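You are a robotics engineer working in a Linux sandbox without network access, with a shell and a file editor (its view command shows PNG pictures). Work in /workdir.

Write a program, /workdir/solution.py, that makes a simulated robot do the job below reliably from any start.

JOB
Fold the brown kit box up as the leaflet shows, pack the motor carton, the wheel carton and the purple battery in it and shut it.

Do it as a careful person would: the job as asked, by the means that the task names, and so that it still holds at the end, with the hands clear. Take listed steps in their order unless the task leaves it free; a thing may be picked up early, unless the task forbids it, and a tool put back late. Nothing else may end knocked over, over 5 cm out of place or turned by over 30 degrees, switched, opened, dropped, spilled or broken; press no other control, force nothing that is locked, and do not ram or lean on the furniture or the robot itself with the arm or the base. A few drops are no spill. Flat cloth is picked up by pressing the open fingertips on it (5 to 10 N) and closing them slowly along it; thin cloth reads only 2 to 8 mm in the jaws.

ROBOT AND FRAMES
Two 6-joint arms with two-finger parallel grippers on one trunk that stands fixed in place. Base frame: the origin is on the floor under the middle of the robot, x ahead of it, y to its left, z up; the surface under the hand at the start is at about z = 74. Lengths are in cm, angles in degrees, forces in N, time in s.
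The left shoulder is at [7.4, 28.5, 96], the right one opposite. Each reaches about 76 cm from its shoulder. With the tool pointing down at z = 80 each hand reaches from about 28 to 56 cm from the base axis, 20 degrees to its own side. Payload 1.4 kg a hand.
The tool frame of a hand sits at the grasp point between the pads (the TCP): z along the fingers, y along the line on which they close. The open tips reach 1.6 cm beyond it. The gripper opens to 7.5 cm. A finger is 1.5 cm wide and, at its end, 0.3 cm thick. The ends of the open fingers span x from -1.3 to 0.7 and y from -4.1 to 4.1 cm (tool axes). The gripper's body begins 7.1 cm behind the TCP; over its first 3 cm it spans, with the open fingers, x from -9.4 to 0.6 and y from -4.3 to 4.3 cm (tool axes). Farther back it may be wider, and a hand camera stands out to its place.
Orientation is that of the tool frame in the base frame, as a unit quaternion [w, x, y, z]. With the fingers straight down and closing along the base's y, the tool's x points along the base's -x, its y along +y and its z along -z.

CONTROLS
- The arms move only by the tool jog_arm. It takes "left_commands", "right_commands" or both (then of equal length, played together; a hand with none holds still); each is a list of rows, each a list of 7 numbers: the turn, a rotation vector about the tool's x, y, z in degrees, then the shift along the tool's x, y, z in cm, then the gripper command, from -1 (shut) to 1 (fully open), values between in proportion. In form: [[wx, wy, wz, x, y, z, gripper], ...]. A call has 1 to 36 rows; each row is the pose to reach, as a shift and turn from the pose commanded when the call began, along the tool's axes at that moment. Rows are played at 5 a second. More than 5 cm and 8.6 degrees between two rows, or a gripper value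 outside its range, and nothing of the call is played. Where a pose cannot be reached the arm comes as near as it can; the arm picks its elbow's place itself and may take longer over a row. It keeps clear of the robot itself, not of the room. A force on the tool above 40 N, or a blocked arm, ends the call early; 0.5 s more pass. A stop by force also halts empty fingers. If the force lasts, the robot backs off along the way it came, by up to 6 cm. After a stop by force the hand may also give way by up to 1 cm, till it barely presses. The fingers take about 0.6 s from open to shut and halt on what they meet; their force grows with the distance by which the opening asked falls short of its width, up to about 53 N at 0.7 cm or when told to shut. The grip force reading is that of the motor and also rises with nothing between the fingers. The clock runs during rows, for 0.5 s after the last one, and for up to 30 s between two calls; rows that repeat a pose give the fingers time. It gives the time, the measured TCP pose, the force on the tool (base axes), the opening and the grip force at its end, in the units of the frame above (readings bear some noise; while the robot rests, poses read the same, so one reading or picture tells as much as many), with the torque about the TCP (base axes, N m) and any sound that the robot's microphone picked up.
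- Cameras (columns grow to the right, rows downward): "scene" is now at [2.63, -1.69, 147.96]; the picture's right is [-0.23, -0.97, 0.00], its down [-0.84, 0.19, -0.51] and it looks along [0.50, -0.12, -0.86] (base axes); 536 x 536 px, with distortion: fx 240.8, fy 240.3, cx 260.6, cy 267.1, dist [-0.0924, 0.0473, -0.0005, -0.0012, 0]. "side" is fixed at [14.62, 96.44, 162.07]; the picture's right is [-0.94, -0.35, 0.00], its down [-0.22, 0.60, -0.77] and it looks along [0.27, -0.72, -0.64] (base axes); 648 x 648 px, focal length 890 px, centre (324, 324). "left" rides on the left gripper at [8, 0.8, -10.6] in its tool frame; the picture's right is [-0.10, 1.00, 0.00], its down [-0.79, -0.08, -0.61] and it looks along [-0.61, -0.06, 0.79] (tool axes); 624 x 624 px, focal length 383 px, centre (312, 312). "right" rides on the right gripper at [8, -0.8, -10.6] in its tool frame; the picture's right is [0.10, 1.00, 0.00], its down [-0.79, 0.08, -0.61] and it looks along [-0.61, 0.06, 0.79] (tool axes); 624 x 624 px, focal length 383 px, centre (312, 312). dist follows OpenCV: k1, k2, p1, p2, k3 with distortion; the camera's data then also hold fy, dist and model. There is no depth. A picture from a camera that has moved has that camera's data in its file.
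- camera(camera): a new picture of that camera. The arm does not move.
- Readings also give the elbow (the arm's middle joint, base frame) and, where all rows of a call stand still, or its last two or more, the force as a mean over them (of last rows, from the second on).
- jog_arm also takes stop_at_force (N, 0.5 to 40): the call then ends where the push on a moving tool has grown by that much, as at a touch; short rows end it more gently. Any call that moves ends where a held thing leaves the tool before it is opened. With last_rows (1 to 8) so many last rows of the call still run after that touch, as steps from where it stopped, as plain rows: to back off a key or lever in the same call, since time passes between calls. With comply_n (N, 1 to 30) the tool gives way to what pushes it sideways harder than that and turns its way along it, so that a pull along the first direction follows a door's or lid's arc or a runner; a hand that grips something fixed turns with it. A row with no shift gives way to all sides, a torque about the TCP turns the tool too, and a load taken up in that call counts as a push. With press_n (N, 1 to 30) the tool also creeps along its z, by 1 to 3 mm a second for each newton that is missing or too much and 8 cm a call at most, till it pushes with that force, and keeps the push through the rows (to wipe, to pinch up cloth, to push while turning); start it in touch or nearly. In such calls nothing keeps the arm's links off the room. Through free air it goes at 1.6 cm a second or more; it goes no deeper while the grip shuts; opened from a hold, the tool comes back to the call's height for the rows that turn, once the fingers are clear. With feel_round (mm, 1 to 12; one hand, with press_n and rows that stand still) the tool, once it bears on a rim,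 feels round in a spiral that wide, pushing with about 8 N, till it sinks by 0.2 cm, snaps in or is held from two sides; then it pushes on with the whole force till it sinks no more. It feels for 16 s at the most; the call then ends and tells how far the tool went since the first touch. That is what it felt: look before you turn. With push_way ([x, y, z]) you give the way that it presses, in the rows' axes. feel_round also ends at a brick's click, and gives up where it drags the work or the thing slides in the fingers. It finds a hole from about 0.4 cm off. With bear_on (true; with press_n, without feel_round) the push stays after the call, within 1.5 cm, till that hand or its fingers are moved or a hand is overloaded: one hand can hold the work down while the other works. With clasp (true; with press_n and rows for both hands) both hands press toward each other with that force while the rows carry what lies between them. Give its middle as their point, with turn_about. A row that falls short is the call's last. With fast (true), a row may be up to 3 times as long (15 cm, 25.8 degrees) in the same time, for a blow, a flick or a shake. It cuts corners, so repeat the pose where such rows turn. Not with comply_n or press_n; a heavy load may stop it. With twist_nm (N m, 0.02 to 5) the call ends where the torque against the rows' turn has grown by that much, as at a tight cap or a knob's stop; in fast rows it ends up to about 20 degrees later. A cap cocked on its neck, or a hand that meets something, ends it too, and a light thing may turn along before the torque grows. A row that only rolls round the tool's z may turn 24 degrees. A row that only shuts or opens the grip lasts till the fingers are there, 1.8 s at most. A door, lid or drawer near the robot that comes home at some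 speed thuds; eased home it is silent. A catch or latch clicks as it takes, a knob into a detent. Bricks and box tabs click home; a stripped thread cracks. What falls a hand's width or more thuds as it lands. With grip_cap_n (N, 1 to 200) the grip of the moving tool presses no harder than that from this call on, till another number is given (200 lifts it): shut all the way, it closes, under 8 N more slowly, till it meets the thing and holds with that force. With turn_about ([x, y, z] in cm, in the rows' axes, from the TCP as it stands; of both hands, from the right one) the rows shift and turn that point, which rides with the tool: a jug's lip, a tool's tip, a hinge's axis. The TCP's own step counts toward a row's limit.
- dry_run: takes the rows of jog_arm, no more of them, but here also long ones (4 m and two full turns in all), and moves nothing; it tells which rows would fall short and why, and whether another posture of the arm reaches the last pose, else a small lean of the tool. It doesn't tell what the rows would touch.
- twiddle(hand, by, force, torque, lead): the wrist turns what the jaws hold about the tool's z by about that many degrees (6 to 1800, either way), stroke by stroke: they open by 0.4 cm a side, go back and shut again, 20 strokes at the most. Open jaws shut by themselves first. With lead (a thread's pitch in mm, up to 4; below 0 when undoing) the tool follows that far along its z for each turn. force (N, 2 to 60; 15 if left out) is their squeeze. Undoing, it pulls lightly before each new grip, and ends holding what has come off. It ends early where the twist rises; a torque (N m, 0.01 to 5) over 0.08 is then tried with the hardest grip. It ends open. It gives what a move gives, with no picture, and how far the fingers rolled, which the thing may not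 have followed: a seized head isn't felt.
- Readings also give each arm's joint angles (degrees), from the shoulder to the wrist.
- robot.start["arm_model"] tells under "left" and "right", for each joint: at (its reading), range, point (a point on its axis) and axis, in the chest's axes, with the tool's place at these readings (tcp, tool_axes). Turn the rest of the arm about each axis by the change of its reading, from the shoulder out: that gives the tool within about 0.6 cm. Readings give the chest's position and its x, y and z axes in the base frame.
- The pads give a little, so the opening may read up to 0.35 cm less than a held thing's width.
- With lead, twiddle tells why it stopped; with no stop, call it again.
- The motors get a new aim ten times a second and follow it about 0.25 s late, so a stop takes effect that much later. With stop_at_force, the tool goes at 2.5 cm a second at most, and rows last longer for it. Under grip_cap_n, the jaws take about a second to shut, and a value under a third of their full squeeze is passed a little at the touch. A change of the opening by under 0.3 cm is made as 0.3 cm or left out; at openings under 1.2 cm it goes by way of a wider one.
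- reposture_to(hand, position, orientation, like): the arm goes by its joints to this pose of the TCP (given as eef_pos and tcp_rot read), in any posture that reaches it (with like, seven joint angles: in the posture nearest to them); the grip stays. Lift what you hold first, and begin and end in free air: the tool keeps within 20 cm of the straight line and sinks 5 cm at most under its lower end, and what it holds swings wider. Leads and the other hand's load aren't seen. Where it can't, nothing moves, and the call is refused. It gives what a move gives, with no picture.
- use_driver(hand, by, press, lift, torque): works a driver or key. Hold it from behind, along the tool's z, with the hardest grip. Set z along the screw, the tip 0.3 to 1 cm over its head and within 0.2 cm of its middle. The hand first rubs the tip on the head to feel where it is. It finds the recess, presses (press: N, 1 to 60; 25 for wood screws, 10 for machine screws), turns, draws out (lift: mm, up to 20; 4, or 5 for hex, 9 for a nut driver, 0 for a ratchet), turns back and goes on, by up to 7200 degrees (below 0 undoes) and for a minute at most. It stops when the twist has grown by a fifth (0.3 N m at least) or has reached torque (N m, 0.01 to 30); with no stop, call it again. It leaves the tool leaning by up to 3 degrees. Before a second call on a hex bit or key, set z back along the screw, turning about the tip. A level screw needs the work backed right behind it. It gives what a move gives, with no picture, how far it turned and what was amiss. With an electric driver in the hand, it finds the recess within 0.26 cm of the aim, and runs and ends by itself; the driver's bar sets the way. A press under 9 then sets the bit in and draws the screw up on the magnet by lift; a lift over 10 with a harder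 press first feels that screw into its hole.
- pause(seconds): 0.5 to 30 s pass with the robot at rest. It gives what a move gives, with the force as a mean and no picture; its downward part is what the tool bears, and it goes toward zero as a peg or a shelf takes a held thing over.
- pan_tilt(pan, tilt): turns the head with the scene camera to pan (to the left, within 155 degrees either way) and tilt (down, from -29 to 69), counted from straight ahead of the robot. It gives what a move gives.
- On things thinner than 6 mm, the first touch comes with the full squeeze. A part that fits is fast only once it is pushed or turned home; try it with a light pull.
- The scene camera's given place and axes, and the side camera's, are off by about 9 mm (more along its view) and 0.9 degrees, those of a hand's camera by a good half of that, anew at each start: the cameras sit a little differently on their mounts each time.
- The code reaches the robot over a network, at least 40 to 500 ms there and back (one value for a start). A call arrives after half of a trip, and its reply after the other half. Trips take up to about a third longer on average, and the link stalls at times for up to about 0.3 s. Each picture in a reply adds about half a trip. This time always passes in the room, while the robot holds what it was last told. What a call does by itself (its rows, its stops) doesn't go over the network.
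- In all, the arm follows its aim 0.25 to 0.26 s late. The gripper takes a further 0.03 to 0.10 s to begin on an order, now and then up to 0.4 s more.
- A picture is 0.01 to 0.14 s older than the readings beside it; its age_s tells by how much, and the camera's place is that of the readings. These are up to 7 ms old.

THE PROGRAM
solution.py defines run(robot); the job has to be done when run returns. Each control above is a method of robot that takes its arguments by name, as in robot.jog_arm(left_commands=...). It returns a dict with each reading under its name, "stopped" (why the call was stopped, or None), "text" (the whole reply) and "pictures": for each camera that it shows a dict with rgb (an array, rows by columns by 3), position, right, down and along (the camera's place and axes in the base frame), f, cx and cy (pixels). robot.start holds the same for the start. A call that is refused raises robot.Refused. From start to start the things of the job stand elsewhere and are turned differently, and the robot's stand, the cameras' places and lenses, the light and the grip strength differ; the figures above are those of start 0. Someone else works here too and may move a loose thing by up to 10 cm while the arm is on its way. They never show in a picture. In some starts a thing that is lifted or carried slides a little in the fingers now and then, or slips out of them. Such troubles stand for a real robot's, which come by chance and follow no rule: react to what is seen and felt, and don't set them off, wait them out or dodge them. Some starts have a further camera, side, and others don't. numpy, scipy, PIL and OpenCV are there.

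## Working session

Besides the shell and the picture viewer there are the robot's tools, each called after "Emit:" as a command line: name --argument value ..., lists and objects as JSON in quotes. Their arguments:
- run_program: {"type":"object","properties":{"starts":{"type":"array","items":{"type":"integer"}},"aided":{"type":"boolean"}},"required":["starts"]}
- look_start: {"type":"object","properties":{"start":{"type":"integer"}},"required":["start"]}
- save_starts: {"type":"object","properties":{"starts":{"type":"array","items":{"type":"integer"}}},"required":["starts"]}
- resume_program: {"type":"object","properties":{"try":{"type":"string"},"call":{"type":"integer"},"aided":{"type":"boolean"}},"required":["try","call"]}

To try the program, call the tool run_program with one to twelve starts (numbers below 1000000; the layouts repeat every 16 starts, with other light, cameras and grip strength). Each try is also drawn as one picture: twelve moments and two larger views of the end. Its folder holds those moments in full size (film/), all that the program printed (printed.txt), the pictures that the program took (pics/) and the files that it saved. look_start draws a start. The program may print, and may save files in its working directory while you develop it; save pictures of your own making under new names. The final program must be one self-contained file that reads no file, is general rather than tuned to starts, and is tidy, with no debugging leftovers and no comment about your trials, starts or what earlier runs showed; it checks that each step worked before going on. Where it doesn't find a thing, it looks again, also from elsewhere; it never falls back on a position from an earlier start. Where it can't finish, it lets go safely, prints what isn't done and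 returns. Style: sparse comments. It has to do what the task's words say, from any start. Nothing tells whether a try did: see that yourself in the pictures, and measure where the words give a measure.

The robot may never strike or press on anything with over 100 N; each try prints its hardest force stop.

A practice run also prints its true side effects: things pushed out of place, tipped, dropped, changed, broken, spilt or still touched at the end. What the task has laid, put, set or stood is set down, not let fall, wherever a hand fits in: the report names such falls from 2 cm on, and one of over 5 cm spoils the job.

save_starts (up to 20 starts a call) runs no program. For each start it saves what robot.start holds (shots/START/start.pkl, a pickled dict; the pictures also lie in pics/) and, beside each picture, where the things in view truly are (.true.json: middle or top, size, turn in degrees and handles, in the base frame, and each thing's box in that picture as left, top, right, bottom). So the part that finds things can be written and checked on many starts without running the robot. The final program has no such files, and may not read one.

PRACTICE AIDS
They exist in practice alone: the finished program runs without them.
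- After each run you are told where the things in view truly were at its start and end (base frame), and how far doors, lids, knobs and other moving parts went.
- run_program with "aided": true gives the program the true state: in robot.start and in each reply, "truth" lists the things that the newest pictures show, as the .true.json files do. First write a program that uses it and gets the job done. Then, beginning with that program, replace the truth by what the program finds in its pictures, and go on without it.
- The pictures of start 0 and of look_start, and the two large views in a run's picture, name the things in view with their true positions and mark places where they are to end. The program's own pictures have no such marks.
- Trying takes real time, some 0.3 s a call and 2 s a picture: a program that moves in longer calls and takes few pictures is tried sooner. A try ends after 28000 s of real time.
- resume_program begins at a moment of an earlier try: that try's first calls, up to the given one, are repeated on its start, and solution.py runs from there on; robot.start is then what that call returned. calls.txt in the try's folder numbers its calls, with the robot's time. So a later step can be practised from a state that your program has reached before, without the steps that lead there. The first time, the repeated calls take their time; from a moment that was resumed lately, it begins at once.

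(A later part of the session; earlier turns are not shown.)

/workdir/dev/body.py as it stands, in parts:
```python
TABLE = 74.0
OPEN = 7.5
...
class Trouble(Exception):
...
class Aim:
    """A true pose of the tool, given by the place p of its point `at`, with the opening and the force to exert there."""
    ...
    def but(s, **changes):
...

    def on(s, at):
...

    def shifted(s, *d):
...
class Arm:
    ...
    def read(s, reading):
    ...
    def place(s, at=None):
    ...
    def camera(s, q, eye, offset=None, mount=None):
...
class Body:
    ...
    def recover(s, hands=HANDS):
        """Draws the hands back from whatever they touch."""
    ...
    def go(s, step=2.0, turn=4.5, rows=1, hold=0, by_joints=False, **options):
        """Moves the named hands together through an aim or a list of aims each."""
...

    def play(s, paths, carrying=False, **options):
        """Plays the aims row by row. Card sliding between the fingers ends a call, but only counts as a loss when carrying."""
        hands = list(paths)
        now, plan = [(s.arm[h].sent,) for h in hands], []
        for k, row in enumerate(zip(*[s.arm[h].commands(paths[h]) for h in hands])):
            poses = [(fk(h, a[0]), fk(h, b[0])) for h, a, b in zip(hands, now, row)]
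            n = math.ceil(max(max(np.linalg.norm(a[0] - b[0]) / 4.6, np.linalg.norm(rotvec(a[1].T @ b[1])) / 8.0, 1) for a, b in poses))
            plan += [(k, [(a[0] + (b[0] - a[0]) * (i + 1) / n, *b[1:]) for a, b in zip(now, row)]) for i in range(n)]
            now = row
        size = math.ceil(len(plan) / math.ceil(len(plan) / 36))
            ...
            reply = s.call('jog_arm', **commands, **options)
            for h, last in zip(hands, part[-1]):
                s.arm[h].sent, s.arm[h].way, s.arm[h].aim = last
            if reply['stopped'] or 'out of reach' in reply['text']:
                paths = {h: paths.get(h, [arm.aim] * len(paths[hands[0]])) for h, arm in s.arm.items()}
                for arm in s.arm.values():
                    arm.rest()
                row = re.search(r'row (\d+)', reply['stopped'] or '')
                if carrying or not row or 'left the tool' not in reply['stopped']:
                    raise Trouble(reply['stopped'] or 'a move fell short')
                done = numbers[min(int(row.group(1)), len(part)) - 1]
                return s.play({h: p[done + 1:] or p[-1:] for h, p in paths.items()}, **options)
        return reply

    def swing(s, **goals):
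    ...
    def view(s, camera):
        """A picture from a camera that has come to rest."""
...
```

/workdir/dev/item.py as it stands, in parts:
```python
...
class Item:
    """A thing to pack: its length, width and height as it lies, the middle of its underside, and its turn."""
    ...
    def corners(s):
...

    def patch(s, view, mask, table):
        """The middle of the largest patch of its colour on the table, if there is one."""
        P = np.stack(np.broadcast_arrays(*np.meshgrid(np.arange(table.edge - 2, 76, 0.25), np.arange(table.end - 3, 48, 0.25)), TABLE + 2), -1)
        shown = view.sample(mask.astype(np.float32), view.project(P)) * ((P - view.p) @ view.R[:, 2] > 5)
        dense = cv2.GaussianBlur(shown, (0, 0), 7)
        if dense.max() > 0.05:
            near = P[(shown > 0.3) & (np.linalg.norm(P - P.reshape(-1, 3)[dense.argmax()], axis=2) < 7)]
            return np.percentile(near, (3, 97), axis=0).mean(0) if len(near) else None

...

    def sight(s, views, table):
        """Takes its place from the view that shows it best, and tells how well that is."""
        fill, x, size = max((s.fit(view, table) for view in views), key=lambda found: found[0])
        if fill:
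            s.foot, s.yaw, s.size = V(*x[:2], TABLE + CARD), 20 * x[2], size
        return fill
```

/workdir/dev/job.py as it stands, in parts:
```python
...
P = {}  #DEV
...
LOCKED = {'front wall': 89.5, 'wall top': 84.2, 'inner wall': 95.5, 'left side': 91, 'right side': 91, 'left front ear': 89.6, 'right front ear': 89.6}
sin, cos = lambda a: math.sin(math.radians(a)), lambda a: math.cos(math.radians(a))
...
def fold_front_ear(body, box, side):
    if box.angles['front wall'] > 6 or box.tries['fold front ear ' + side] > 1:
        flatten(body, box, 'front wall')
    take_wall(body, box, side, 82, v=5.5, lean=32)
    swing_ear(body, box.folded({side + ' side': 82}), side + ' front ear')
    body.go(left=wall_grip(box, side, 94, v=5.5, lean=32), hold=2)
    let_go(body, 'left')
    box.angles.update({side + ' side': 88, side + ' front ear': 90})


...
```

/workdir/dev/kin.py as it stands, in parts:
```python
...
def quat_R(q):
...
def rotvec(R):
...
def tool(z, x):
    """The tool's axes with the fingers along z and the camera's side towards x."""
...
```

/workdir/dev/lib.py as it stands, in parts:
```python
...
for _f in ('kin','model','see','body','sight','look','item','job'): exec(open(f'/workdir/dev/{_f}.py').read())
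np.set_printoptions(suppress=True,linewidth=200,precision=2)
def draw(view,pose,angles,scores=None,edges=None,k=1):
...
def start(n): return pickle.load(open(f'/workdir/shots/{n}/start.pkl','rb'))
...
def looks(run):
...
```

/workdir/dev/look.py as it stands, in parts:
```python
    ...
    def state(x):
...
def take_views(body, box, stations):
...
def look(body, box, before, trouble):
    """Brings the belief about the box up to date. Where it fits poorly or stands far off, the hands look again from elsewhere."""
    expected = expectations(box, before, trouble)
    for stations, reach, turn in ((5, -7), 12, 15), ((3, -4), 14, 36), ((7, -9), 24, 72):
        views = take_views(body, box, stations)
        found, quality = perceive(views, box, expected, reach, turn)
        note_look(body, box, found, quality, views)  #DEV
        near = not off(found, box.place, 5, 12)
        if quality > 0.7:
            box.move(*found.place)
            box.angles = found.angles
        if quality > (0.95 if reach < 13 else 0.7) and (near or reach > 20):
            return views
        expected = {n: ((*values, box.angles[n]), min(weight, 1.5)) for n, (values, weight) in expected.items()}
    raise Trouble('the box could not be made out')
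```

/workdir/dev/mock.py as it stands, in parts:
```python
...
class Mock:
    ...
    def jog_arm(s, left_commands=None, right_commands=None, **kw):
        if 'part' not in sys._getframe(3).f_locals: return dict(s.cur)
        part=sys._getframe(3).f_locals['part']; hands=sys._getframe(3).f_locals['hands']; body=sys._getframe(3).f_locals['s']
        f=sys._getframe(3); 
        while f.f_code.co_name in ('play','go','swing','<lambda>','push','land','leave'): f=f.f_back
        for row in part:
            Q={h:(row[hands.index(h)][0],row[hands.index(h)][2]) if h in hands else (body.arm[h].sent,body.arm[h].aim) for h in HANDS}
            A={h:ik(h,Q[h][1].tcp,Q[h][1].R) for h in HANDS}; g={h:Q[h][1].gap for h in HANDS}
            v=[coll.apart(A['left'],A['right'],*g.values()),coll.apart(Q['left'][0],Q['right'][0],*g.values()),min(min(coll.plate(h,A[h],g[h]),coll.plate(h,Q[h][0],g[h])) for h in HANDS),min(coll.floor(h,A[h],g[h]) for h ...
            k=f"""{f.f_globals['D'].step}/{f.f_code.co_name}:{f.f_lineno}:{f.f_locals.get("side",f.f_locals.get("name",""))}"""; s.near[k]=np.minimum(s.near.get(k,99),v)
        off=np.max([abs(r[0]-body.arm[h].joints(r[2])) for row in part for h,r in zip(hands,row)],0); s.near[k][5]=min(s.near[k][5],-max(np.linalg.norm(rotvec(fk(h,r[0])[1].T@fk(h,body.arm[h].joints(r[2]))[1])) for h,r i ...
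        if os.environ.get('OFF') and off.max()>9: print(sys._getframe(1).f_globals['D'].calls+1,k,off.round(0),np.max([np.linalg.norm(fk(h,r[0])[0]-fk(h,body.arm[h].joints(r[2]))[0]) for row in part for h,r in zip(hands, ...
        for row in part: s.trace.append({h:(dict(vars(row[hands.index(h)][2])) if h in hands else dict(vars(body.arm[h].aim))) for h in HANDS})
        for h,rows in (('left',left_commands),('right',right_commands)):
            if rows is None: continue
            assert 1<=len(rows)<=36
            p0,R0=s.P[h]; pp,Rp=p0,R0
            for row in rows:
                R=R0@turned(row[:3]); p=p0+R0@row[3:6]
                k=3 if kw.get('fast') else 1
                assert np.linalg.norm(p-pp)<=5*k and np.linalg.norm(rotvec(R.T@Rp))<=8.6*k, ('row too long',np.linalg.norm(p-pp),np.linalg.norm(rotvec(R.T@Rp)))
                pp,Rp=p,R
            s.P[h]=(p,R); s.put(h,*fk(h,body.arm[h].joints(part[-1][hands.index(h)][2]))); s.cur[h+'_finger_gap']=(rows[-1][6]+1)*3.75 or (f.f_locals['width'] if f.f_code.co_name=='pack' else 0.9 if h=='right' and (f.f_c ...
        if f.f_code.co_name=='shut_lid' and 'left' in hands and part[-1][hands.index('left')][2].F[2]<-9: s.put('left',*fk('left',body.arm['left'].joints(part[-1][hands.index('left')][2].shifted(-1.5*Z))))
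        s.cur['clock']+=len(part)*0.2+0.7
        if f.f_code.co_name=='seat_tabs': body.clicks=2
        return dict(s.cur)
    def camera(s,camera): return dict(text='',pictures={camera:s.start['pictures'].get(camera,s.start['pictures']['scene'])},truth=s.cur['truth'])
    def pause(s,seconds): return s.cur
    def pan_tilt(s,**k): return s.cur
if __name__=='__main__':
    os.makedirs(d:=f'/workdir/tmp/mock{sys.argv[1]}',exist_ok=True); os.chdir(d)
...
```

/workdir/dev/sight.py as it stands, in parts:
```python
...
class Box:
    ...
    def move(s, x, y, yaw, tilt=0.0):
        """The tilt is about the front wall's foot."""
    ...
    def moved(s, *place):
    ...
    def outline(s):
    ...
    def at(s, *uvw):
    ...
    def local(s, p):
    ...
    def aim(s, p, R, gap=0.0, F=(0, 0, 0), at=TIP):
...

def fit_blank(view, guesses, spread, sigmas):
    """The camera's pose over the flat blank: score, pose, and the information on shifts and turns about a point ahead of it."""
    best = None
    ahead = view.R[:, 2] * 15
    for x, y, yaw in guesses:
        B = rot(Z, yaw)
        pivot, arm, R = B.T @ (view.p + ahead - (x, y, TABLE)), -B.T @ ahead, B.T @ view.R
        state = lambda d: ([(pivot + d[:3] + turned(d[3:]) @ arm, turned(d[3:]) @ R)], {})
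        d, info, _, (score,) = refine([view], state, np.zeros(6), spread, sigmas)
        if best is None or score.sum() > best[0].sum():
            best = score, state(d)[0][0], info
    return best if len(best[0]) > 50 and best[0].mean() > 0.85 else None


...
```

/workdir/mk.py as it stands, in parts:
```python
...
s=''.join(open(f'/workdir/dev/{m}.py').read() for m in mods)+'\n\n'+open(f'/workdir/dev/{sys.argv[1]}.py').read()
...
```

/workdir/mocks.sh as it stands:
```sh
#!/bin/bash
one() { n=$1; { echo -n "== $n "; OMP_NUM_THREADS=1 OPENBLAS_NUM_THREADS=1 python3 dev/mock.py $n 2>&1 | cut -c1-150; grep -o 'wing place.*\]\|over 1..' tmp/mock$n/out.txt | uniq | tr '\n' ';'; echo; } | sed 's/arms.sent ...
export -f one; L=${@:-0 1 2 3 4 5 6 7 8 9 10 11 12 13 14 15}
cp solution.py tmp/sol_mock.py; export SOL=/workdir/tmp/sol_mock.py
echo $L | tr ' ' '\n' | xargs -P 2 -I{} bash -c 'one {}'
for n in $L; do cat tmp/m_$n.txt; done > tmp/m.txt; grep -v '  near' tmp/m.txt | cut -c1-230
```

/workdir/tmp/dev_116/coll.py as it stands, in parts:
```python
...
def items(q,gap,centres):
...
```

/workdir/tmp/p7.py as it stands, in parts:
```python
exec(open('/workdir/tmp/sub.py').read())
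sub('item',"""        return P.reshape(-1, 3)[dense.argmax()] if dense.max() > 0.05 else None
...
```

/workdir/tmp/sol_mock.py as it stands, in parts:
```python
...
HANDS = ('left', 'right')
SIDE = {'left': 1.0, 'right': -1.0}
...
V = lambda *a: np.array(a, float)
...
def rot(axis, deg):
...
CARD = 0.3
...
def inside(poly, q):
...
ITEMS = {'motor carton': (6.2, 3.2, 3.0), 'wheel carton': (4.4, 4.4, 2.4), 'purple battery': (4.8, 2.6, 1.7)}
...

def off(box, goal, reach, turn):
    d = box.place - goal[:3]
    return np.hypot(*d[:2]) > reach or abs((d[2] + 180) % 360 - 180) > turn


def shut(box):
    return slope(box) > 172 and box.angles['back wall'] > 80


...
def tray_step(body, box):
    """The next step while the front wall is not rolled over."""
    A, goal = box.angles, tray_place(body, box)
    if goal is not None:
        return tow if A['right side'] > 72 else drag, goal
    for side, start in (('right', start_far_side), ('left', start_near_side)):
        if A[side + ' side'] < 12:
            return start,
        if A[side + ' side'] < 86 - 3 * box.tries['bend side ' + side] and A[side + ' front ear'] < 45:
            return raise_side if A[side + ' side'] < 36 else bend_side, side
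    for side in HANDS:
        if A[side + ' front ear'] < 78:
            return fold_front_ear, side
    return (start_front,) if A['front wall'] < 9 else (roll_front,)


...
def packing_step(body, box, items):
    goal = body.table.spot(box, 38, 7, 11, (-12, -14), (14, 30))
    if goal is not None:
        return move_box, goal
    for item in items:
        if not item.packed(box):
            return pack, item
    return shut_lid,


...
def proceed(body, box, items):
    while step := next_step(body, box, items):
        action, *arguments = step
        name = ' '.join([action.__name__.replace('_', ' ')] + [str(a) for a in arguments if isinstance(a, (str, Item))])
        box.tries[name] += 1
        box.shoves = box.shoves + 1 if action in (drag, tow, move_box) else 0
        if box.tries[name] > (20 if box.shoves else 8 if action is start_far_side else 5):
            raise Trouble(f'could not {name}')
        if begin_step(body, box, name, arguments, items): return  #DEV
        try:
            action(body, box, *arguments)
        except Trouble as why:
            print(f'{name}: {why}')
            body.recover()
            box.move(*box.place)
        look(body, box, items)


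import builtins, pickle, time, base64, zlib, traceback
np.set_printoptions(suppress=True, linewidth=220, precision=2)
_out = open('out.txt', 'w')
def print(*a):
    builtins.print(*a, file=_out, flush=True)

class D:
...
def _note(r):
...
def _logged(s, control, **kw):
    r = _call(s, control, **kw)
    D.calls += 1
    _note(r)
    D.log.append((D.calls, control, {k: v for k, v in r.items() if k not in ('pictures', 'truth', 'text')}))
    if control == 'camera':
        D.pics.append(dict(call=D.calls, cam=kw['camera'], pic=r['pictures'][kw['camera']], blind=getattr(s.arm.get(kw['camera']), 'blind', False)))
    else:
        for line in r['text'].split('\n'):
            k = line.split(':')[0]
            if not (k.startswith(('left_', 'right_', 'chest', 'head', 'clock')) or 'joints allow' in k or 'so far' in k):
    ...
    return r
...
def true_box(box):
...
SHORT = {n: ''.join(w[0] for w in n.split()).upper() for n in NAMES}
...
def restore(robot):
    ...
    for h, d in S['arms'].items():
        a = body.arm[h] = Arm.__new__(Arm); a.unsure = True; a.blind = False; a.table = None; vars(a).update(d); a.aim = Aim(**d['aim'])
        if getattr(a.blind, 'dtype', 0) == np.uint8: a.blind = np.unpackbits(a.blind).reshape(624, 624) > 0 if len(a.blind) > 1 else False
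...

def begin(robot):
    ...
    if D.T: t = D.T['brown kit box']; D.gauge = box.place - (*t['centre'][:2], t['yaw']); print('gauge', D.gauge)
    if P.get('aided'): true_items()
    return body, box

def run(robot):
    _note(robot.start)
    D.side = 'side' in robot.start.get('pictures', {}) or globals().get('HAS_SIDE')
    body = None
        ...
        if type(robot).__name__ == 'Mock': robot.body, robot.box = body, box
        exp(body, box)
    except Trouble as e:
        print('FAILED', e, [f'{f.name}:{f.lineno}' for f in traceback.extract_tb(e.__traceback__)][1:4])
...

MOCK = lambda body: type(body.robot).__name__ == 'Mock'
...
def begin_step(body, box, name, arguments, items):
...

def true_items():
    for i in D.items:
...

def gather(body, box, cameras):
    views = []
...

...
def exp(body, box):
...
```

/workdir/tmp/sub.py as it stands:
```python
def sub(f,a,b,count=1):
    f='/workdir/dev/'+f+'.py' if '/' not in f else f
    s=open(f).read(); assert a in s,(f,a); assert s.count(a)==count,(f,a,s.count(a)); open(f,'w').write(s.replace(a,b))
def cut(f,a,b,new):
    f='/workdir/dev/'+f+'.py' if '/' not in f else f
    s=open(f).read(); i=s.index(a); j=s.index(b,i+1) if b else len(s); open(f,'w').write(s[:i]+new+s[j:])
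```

View /workdir/tmp/a.png

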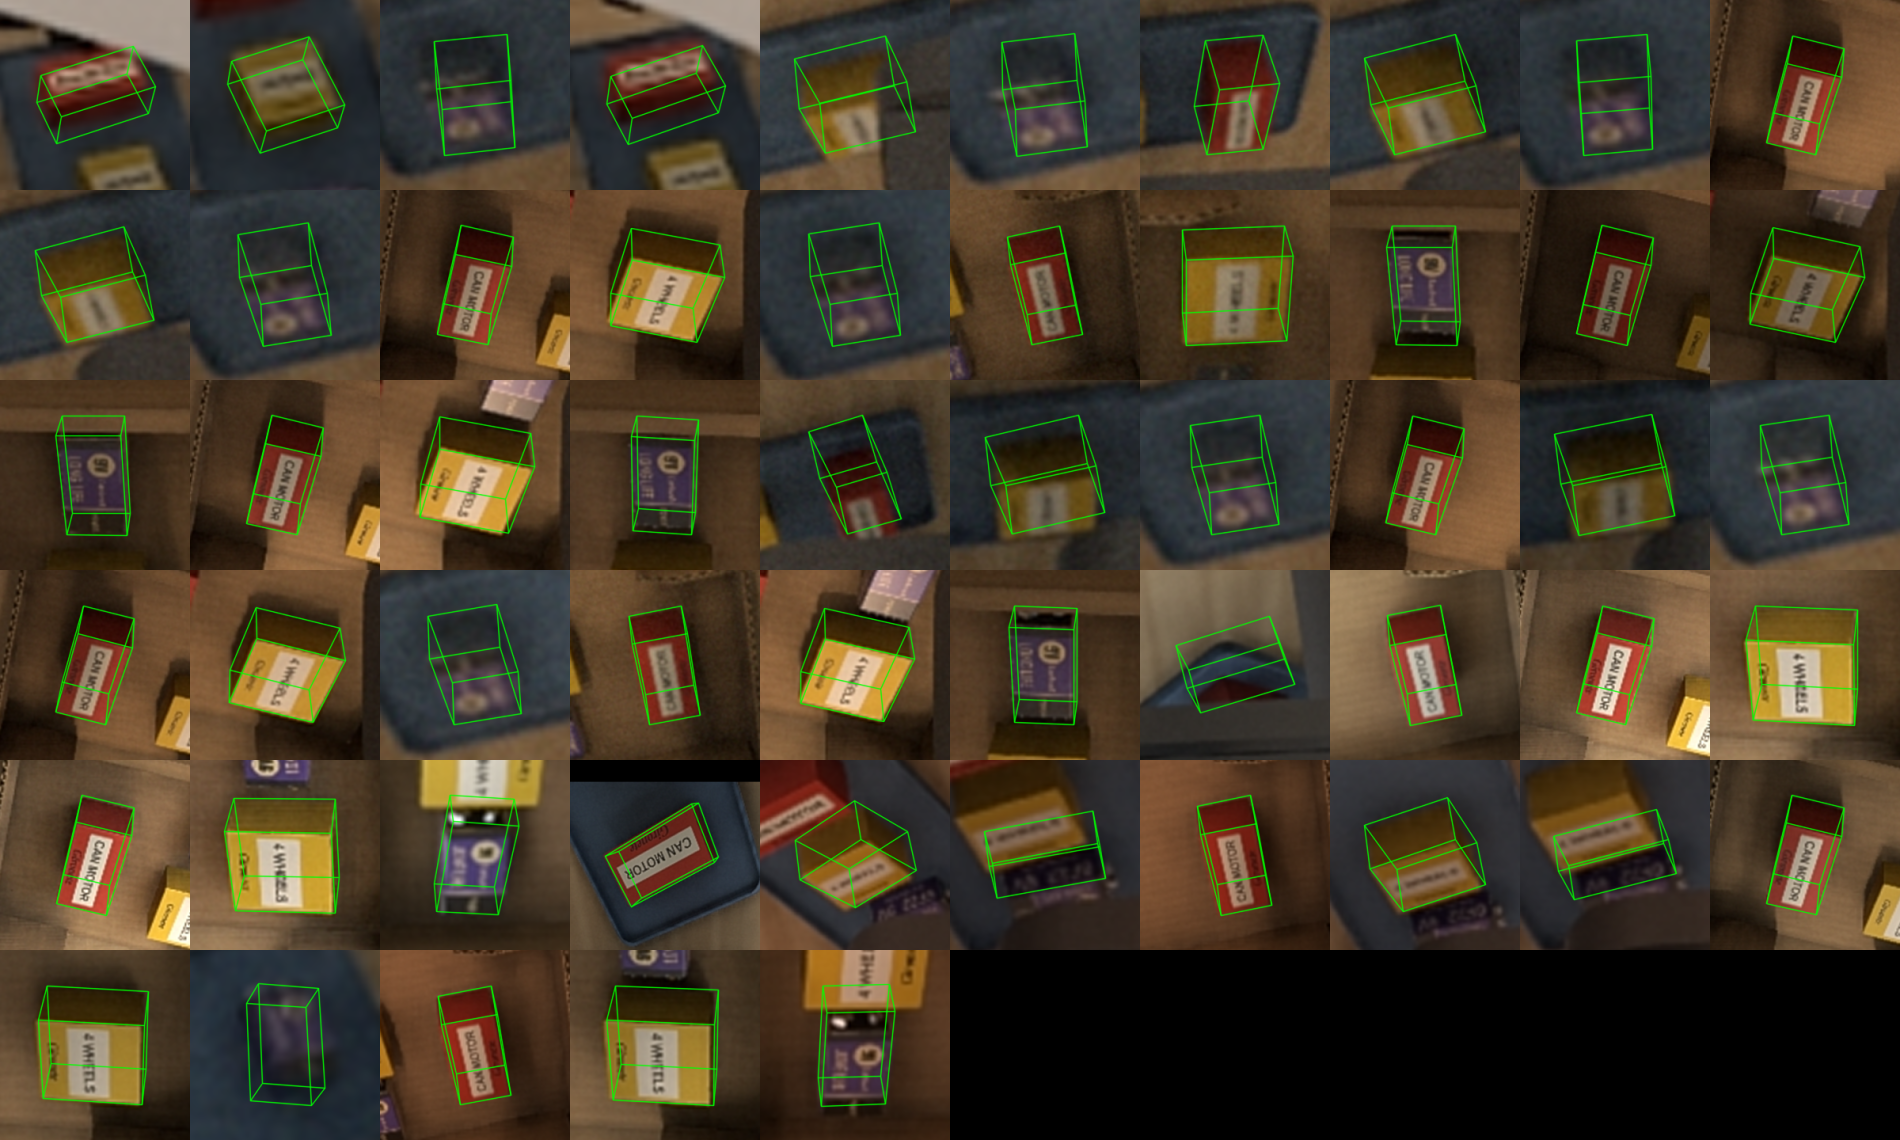

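```bash
cd /workdir && cat > tmp/p8.py <<'E'
exec(open('/workdir/tmp/sub.py').read())
cut('item',"    def sight(",None,'''    def sight(s, views, table):
        """Takes its place from the view that shows it best, and tells how well that is. A poor view only counts if it has moved."""
        fill, x, size = max((s.fit(view, table) for view in views), key=lambda found: found[0])
        note_item(s, fill, x, size, views)  #DEV
        if fill > 0.4 or fill and (s.foot is None or np.linalg.norm(x[:2] - s.foot[:2]) > 3.5):
            s.foot, s.yaw, s.size = V(*x[:2], TABLE + CARD), 20 * x[2], size
        return fill
''')
sub('item',"""    def patch(s""","""    def top(s):
        return s.foot + np.array(list(itertools.product(*[np.linspace(-0.5, 0.5, 6)] * 2, [1]))) * s.size @ rot(Z, s.yaw).T

    def packed(s, box):
        \"\"\"Whether it was set down in the box, clear of where wings and flap go; after some tries it is enough that it lies inside.\"\"\"
        lenient = box.tries['pack ' + s.name] > 3
        return s.foot is not None and (s.laid or lenient) and (abs(box.local(s.corners())[:, :2] - (0, 0.4)) < V(7.9, 7) + lenient).all()

    def patch(s""")
open('/workdir/dev/pack.py','w').write('''

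SPOTS = {'motor carton': (3.8, 0.8), 'wheel carton': (-3.4, 3.2), 'purple battery': (-3.4, -2.8)}


def item_grip(point, heading, tilt, gap, side=0.0):
    """The jaws about a thing on the surface at that point, with the fingers pointing along the heading and down."""
    ahead = rot(Z, heading) @ X
    return Aim(point + 1.15 * Z, rot(ahead, side) @ tool(ahead * sin(tilt) - Z * cos(tilt), -ahead), gap, at=V(-0.2, 0, 1.0))


def crowding(grip, obstacles):
    """How many of the points lie where the fingers go."""
    x, y, z = ((obstacles - grip.tcp) @ grip.R).T
    return ((z < 1.9) & (x < 1.1) & (x > 0.93 * z - 3.2) & (abs(abs(y) - grip.gap / 2 - 0.25) < 0.7)).sum()


def choose_grip(arm, item, obstacles):
    """The grip on the thing that is in reach, least crowded and least askew, and the width that it shuts on."""
    options = []
    for quarter, tilt, side, spare in itertools.product(range(4), (22, 29, 36), (0, 9, -9, 18, -18), (2.4, 1.2)):
        width = item.size[1 - quarter % 2]
        grip = item_grip(item.foot, item.yaw + 90 * quarter, tilt, min(width + spare, OPEN), side)
        room = min(arm.room(grip), arm.room(grip.shifted(8 * Z)))
        cost = abs(side) / 9 + (tilt - 22) / 14 + 0.2 * width + 2 * (width > 5.5) - spare + max(12 - room, 0) / 3
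        cost += 2 * min(crowding(grip, obstacles), 3) + 5 * (not arm.free(grip)) + 0.5 * (np.linalg.norm(rotvec(arm.aim.R.T @ grip.R)) > 25)
        options.append((cost, len(options), grip, width))
    return min(options)[2:]


def choose_spot(box, item, width, others):
    """The free place in the box that is nearest to the one meant for the thing."""
    half, taken = V(width, item.size[:2].sum() - width) / 2, box.local(others)[:, :2]
    shifts = np.array(list(itertools.product(np.arange(-10, 10.1, 0.5), repeat=2)))
    spots = [p for p in SPOTS[item.name] + shifts if (abs(p - (0, 0.4)) + half < (7.3, 6.1)).all()]
    cost = lambda p: (abs(taken - p) < half + (1.5, 0.7)).all(1).sum() + 0.1 * np.linalg.norm(p - SPOTS[item.name])
    return box.at(*min(spots, key=cost), CARD)


def find(body, box, item):
    """Looks over the table from several places till the thing shows."""
    for x, y, heading in (33, -27, 0), (30, -30, -35), (41, -22, 10), (30, -8, 20), (*box.at(0, -12, 0)[:2], 80):
        ahead = rot(Z, heading) @ X
        body.swing(right=Aim((x, y, TABLE + 22), tool(0.25 * ahead - Z, -ahead), OPEN))
        if item.sight([body.view('right'), body.view('scene')], body.table):
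            return
    raise Trouble(f'the {item} was not found')


def approach(body, box, item, others):
    """Brings the right hand over the thing till it is seen to lie where the fingers will go down."""
    arm, walls, fill = body.arm['right'], box.outline(), 0
    for _ in range(6):
        if item.foot is None:
            find(body, box, item)
        grip, width = choose_grip(arm, item, np.vstack([walls[walls[:, 2] > TABLE + 1.2], others]))
        above = grip.shifted(-3 * grip.R[:, 2] + 5 * Z)
        if fill > 0.3 and np.linalg.norm(arm.aim.tcp - above.tcp) < 2.5 and np.linalg.norm(rotvec(arm.aim.R.T @ above.R)) < 25:
            return grip, width
        body.swing(right=above.but(gap=OPEN))
        fill = item.sight([body.view('right')], body.table)
        if not fill:
            item.foot = None
    raise Trouble(f'the {item} could not be made out')


def pack(body, box, item, items):
    arm = body.arm['right']
    others = np.vstack([np.zeros((0, 3))] + [other.top() for other in items if other is not item and other.foot is not None])
    grip, width = approach(body, box, item, others)
    if item.packed(box):
        return
    item.laid, held = False, grip.but(gap=0)
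    holds = lambda: abs(arm.gap - width + 0.1) < 0.7
    body.go(right=[grip.shifted(4 * Z), grip], step=1.2, hold=1)
    body.go(right=held, hold=6, grip_cap_n=30)
    state(body, box, f'gripped {width}', 'right')  #DEV
    spot = choose_spot(box, item, width, others)
    down = item_grip(spot, box.place[2] + 90, 24, 0)
    try:
        for aims, options in (held.shifted(7 * Z), {}), (down.shifted(7.5 * Z), {'by_joints': True}), ([down.shifted(Z), down.but(F=-3 * Z)], {'step': 0.8}):
            if holds():
                body.go(right=aims, hold=2, **options)
    except Trouble:
        if holds():
            body.go(right=[arm.aim.but(gap=0).shifted(2 * Z), held.shifted(7 * Z), held], hold=2)
        raise
    state(body, box, 'set', 'right')  #DEV
    if not holds():
        raise Trouble(f'the {item} is not in the fingers')
    free = down.but(gap=min(width + 1.4, OPEN))
    body.go(right=[down, free, free, free.shifted(4 * Z), free.shifted(8 * Z)], rows=2, grip_cap_n=200)
    item.foot, item.yaw, item.laid = spot, box.place[2] + 90 * (width == item.size[1]), True
''')
sub('body',"def play(s, paths, carrying=False, **options):\n        \"\"\"Plays the aims row by row. Card sliding between the fingers ends a call, but only counts as a loss when carrying.\"\"\"","def play(s, paths, **options):\n        \"\"\"Plays the aims row by row. Something sliding out of the fingers ends a call, and the rest is then played.\"\"\"")
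sub('body',"if carrying or not row or","if not row or")
sub('main',"return pack, item\n","return pack, item, items\n")
cut('main',"def off(","def shut(","")
sub('sight',"def fit_blank(","""def off(box, goal, reach, turn):
    d = box.place - goal[:3]
    return np.hypot(*d[:2]) > reach or abs((d[2] + 180) % 360 - 180) > turn


def fit_blank(""")
cut('main',"        if begin_step(",None,'''        if begin_step(body, box, name, arguments, items): return  #DEV
        before, trouble = dict(box.angles), False
        try:
            action(body, box, *arguments)
        except Trouble as why:
            print(f'{name}: {why}')
            body.recover()
            box.move(*box.place)
            trouble = True
        views = look(body, box, before, trouble)
        if box.angles['lid flap'] > 45 and not shut(box):
            for item in items:
                if not item.sight(views, body.table) and box.tries['pack ' + item.name] < 3:
                    item.foot = None
''')
sub('look',"""        views = take_views(body, box, stations)
""","""        try:
            views = take_views(body, box, stations)
        except Trouble as why:
            print(f'look: {why}')
            body.recover()
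            continue
""")
sub('job',"box.angles['front wall'] > 6 or","box.angles['front wall'] > 8 or")
sub('main',"A['front wall'] < 9 else","A['front wall'] < 10 else")
cut('debug',"def gather(",None,'''_view = Body.view
def _viewed(s, camera):
    v = _view(s, camera); v.seen = list(D.fresh); v.index = len(D.pics) - 1; D.pics[-1]['pose'] = v.p, v.R
    return v
Body.view = _viewed

def keep(box, kind, views):
    D.fresh = list({n for v in views for n in v.seen})
    D.looks.append(dict(kind=kind, step=D.step, call=D.calls, pics=[v.index for v in views], box=pickle.loads(pickle.dumps(vars(box))), items=[dict(vars(i)) for i in D.items],
                        truth={n: D.T[n] for n in D.fresh}, gauge=D.gauge))

def note_look(body, box, found, quality, views):
    keep(box, 'box', views); D.box = box
    t = found.moved(*found.place)
    if D.T: true_box(t); t.move(*(t.place + D.gauge))
    locked = found.angles['inner wall'] > 85 and t.angles['inner wall'] > 85
    show = lambda n, a, b: f"{SHORT[n]} {a:.0f}" + (f"(TRUE {b:.0f})" if abs(a - b) > 5.5 else '')
    print(f"[{D.calls} {D.clock:.0f}s] look q {quality:.2f} at {found.place.round(1)} moved {(found.place - box.place).round(1)}" + (f" ERR {(found.place - t.place).round(1)}" if off(found, t.place, 1.5, 2) else ''),
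          ' '.join(show(n, a, t.angles[n]) for n, a in found.angles.items() if max(abs(a), abs(t.angles[n])) > 5.5 and not (locked and n in LOCKED)))

def note_item(item, fill, x, size, views):
    if len(views) < 3: keep(D.box, item.name, views)
    t = D.T.get(item.name)
    if len(views) > 2 and not item.laid and (not fill or tuple(size) == ITEMS[item.name]): return
    print(f'     sight {item.name} {fill:.2f}', *([x[:2].round(1), round(20 * x[2]), size if tuple(size) != ITEMS[item.name] else ''] if fill else []), *(['err', (x[:2] - t['centre'][:2] - D.gauge[:2]).round(1), round((20 * x[2] - t['yaw'] - D.gauge[2] + 45) % 90 - 45), 'z', t['foot_top_z'], 't', t['tilt']] if t and fill else []))

_look, _sight = look, Item.sight
def look(body, box, before, trouble):
    if not MOCK(body): return _look(body, box, before, trouble)
    take_views(body, box, (5, -7))
def _sighted(s, views, table):
    if not D.mock: return _sight(s, views, table)
    if s.foot is None and views: t = D.T[s.name]; s.foot, s.yaw = V(*t['centre'][:2], 74.3), t['yaw']
    return 1 if s.foot is not None else 0
Item.sight = _sighted
''')
cut('debug',"def true_items(","_view = Body.view","")
sub('debug',"    if P.get('aided'): true_items()\n","")
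sub('debug',"    _note(robot.start)\n","    _note(robot.start); D.mock = type(robot).__name__ == 'Mock'\n")
sub('debug',"        exp(body, box)\n","        D.box = box\n        exp(body, box)\n")
sub('debug',"a.table = None; vars(a).update(d);","a.table = None; a.lens = V(7.96, 0.78 * SIDE[h], -10.67); vars(a).update(d);")
sub('debug',"""    if control == 'camera':""","""    if control == 'camera' and D.mock: D.pics.append({})
    elif control == 'camera':""")
sub('mock',"    def camera(s,camera): return dict(text='',pictures={camera:s.start['pictures'].get(camera,s.start['pictures']['scene'])},truth=s.cur['truth'])",
"""    def camera(s,camera):
        pic=dict(s.start['pictures'][camera]); pic['rgb']=pic['rgb'][:16,:16]
        if camera in HANDS: pic['position']=s.cur[camera+'_eef_pos']+quat_R(s.cur[camera+'_tcp_rot'])@V(7.96,.78*SIDE[camera],-10.67)
        return dict(text='',pictures={camera:pic},truth=s.cur['truth'])""")
sub('mock',"f.f_code.co_name!='pack' else 9","f.f_code.co_name not in ('pack','approach') else 9")
sub('lib',"np.set_printoptions","note_item=note_look=lambda *a: None\nnp.set_printoptions")
E
python3 tmp/p8.py && ./mk.py e54 && ./mocks.sh 0 1 2 3 4 5 6 7 8 9 10 11 12 13 14 15; grep -h near tmp/m.txt | grep -i 'pack\|take_views' | head -30
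```

```text
== 0 mock ok 830
over 150;over 154;wing place left [40.  6.  0. 10. 97.  0.];wing place right [ 40.   6.  18.   0. 108.   0.];
== 1 mock ok 876
over 150;over 154;wing place left [41.  6.  0. 10. 97.  0.];wing place right [ 41.   6.  18.   0. 108.   0.];
== 2 mock ok 846
over 150;over 154;wing place left [40. 10.  9. 10. 96.  0.];wing place right [ 38.   6.  18.   0. 108.  87.];
== 3 mock ok 784
over 150;over 154;wing place left [38.  6.  0. 10. 96.  0.];wing place right [ 38.   6.  18.   0. 108.   0.];
== 4 mock ok 825
over 150;over 154;wing place left [39.  6.  0. 10. 97.  0.];wing place right [ 39.   6.  18.   0. 108.   0.];
== 5 mock ok 852
over 150;over 154;wing place left [45.  6.  9. 10. 99.  0.];wing place right [ 45.   6.  18.   0. 110. 100.];
== 6 mock ok 872
over 150;over 154;wing place left [44.  6.  9. 10. 99.  0.];wing place right [ 44.   6.  18.   0. 110. 100.];
== 7 mock ok 810
over 150;over 154;wing place left [39.  6.  0. 10. 97.  0.];wing place right [ 39.   6.  18.   0. 108.   0.];
== 8 mock ok 854
over 150;over 154;wing place left [38.  6.  0. 10. 96.  0.];wing place right [ 35.   6.  18.   0. 106.   0.];
== 9 mock ok 843
over 150;over 154;wing place left [36.  6.  9. 10. 95.  0.];wing place right [ 36.   6.  18.   0. 110.  95.];
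== 10 mock ok 805
over 150;over 154;wing place left [39.  6.  0. 10. 97.  0.];wing place right [ 39.   6.  18.   0. 108.   0.];
== 11 mock ok 807
over 150;over 154;wing place left [38.  6.  0. 10. 97.  0.];wing place right [ 38.   6.  18.   0. 108.   0.];
== 12 mock ok 805
over 150;over 154;wing place left [38.  6.  0. 10. 97.  0.];wing place right [ 38.   6.  18.   0. 108.   0.];
== 13 mock ok 837
over 150;over 154;wing place left [38.  6.  0. 10. 97.  0.];wing place right [ 38.   6.  18.   0. 108.   0.];
== 14 mock ok 867
over 150;over 154;wing place left [44.  6.  9.  0. 98.  0.];wing place right [ 44.   6.  18.   0. 110. 100.];
== 15 mock ok 873
over 150;over 154;wing place left [41.  6. 18. 10. 96.  0.];wing place right [ 41.   6.  18.   0. 112. 112.];
  near roll front/take_views:1027:  [ 9.   9.6 13.3 13.2  3.4 -1.4 17.5]
  near roll front/take_views:1027:  [ 8.8  9.4 10.3 13.2  2.5 -1.5 18. ]
```

```bash
cd /workdir && ls && wc -l dev/*.py solution.py | tail -80 && cat mk.py && cat o.sh
```

```text
dev
mk.py
mocks.sh
o.sh
pics
runs
shots
show.sh
solution.py
start0
tmp
   285 dev/body.py
    12 dev/calls.py
    22 dev/coll.py
   172 dev/debug.py
    25 dev/e1.py
    25 dev/e10.py
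    29 dev/e11.py
    17 dev/e12.py
     2 dev/e13.py
    34 dev/e14.py
    38 dev/e15.py
    34 dev/e16.py
    13 dev/e17.py
    40 dev/e18.py
    49 dev/e19.py
    23 dev/e2.py
    51 dev/e20.py
    52 dev/e21.py
    52 dev/e22.py
    41 dev/e23.py
    46 dev/e24.py
    48 dev/e25.py
    59 dev/e26.py
    64 dev/e27.py
    59 dev/e28.py
    51 dev/e29.py
    18 dev/e3.py
    26 dev/e30.py
    62 dev/e31.py
    19 dev/e32.py
     6 dev/e33.py
     6 dev/e34.py
    24 dev/e35.py
    10 dev/e36.py
    17 dev/e37.py
    10 dev/e38.py
    11 dev/e39.py
    34 dev/e4.py
     4 dev/e40.py
     5 dev/e41.py
    17 dev/e42.py
     3 dev/e43.py
     5 dev/e44.py
     3 dev/e45.py
     8 dev/e46.py
     9 dev/e47.py
     6 dev/e48.py
     5 dev/e49.py
    33 dev/e5.py
     5 dev/e50.py
     7 dev/e51.py
     4 dev/e52.py
    12 dev/e53.py
     3 dev/e54.py
     3 dev/e55.py
    19 dev/e56.py
     3 dev/e57.py
    24 dev/e58.py
    20 dev/e59.py
    33 dev/e6.py
    23 dev/e60.py
    26 dev/e7.py
    28 dev/e8.py
    34 dev/e9.py
    21 dev/geo.py
    92 dev/item.py
   585 dev/job.py
   104 dev/kin.py
    18 dev/kin_test.py
    54 dev/lib.py
   181 dev/look.py
    93 dev/main.py
    65 dev/mock.py
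    84 dev/model.py
    16 dev/mont.py
    93 dev/pack.py
   168 dev/see.py
   229 dev/sight.py
  2091 solution.py
  6077 total
#!/usr/bin/env python3
# mk.py exp.py [run checkpoint]
import sys, base64, zlib, glob, os, pickle
mods=[m for m in ('kin','model','see','body','sight','look','item','job','pack','main','debug') if os.path.exists(f'/workdir/dev/{m}.py')]
s=''.join(open(f'/workdir/dev/{m}.py').read() for m in mods)+'\n\n'+open(f'/workdir/dev/{sys.argv[1]}.py').read()
if len(sys.argv)>2:
    d=glob.glob(f'/workdir/runs/{sys.argv[2]}*')[0]; k=sys.argv[3]; raw=open(f'{d}/cp_{k}.pkl','rb').read() if os.path.exists(f'{d}/cp_{k}.pkl') else pickle.load(open(f'{d}/cps.pkl','rb'))[int(k) if k.isdigit() else k]
    n=int(d.split('start')[1])
    s+=f'\nSAVED={base64.b64encode(zlib.compress(raw))!r}\nHAS_SIDE={os.path.exists(d+"/pics/000_side.png") or os.path.exists(f"/workdir/shots/{n}/pics/000_side.png")}\n'
    print('resume',os.path.basename(d),pickle.loads(raw)['calls'])
open('/workdir/solution.py','w').write(s)
#!/bin/bash
# o.sh run [from-call] [to-call]: compact log
for d in runs/$1*; do echo "=== $d"; grep -v '^left [0-9]\|^right [0-9]\|^scene' $d/out.txt | awk -v a=${2:-0} -v b=${3:-99999} '/^## /{n=$2} n>=a&&n<=b||/^FAILED/' | sed 's/ 0\.[12] y/ y/; s/ t0 |/ |/; s/: box/:/; s/-0\.0/0/g; s/\b0\.0/0/g; s/, approached as far as the arm can//; s/; the commanded pose.*//' | cut -c1-${W:-190}; tail -3 $d/printed.txt | cut -c1-200; done
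```

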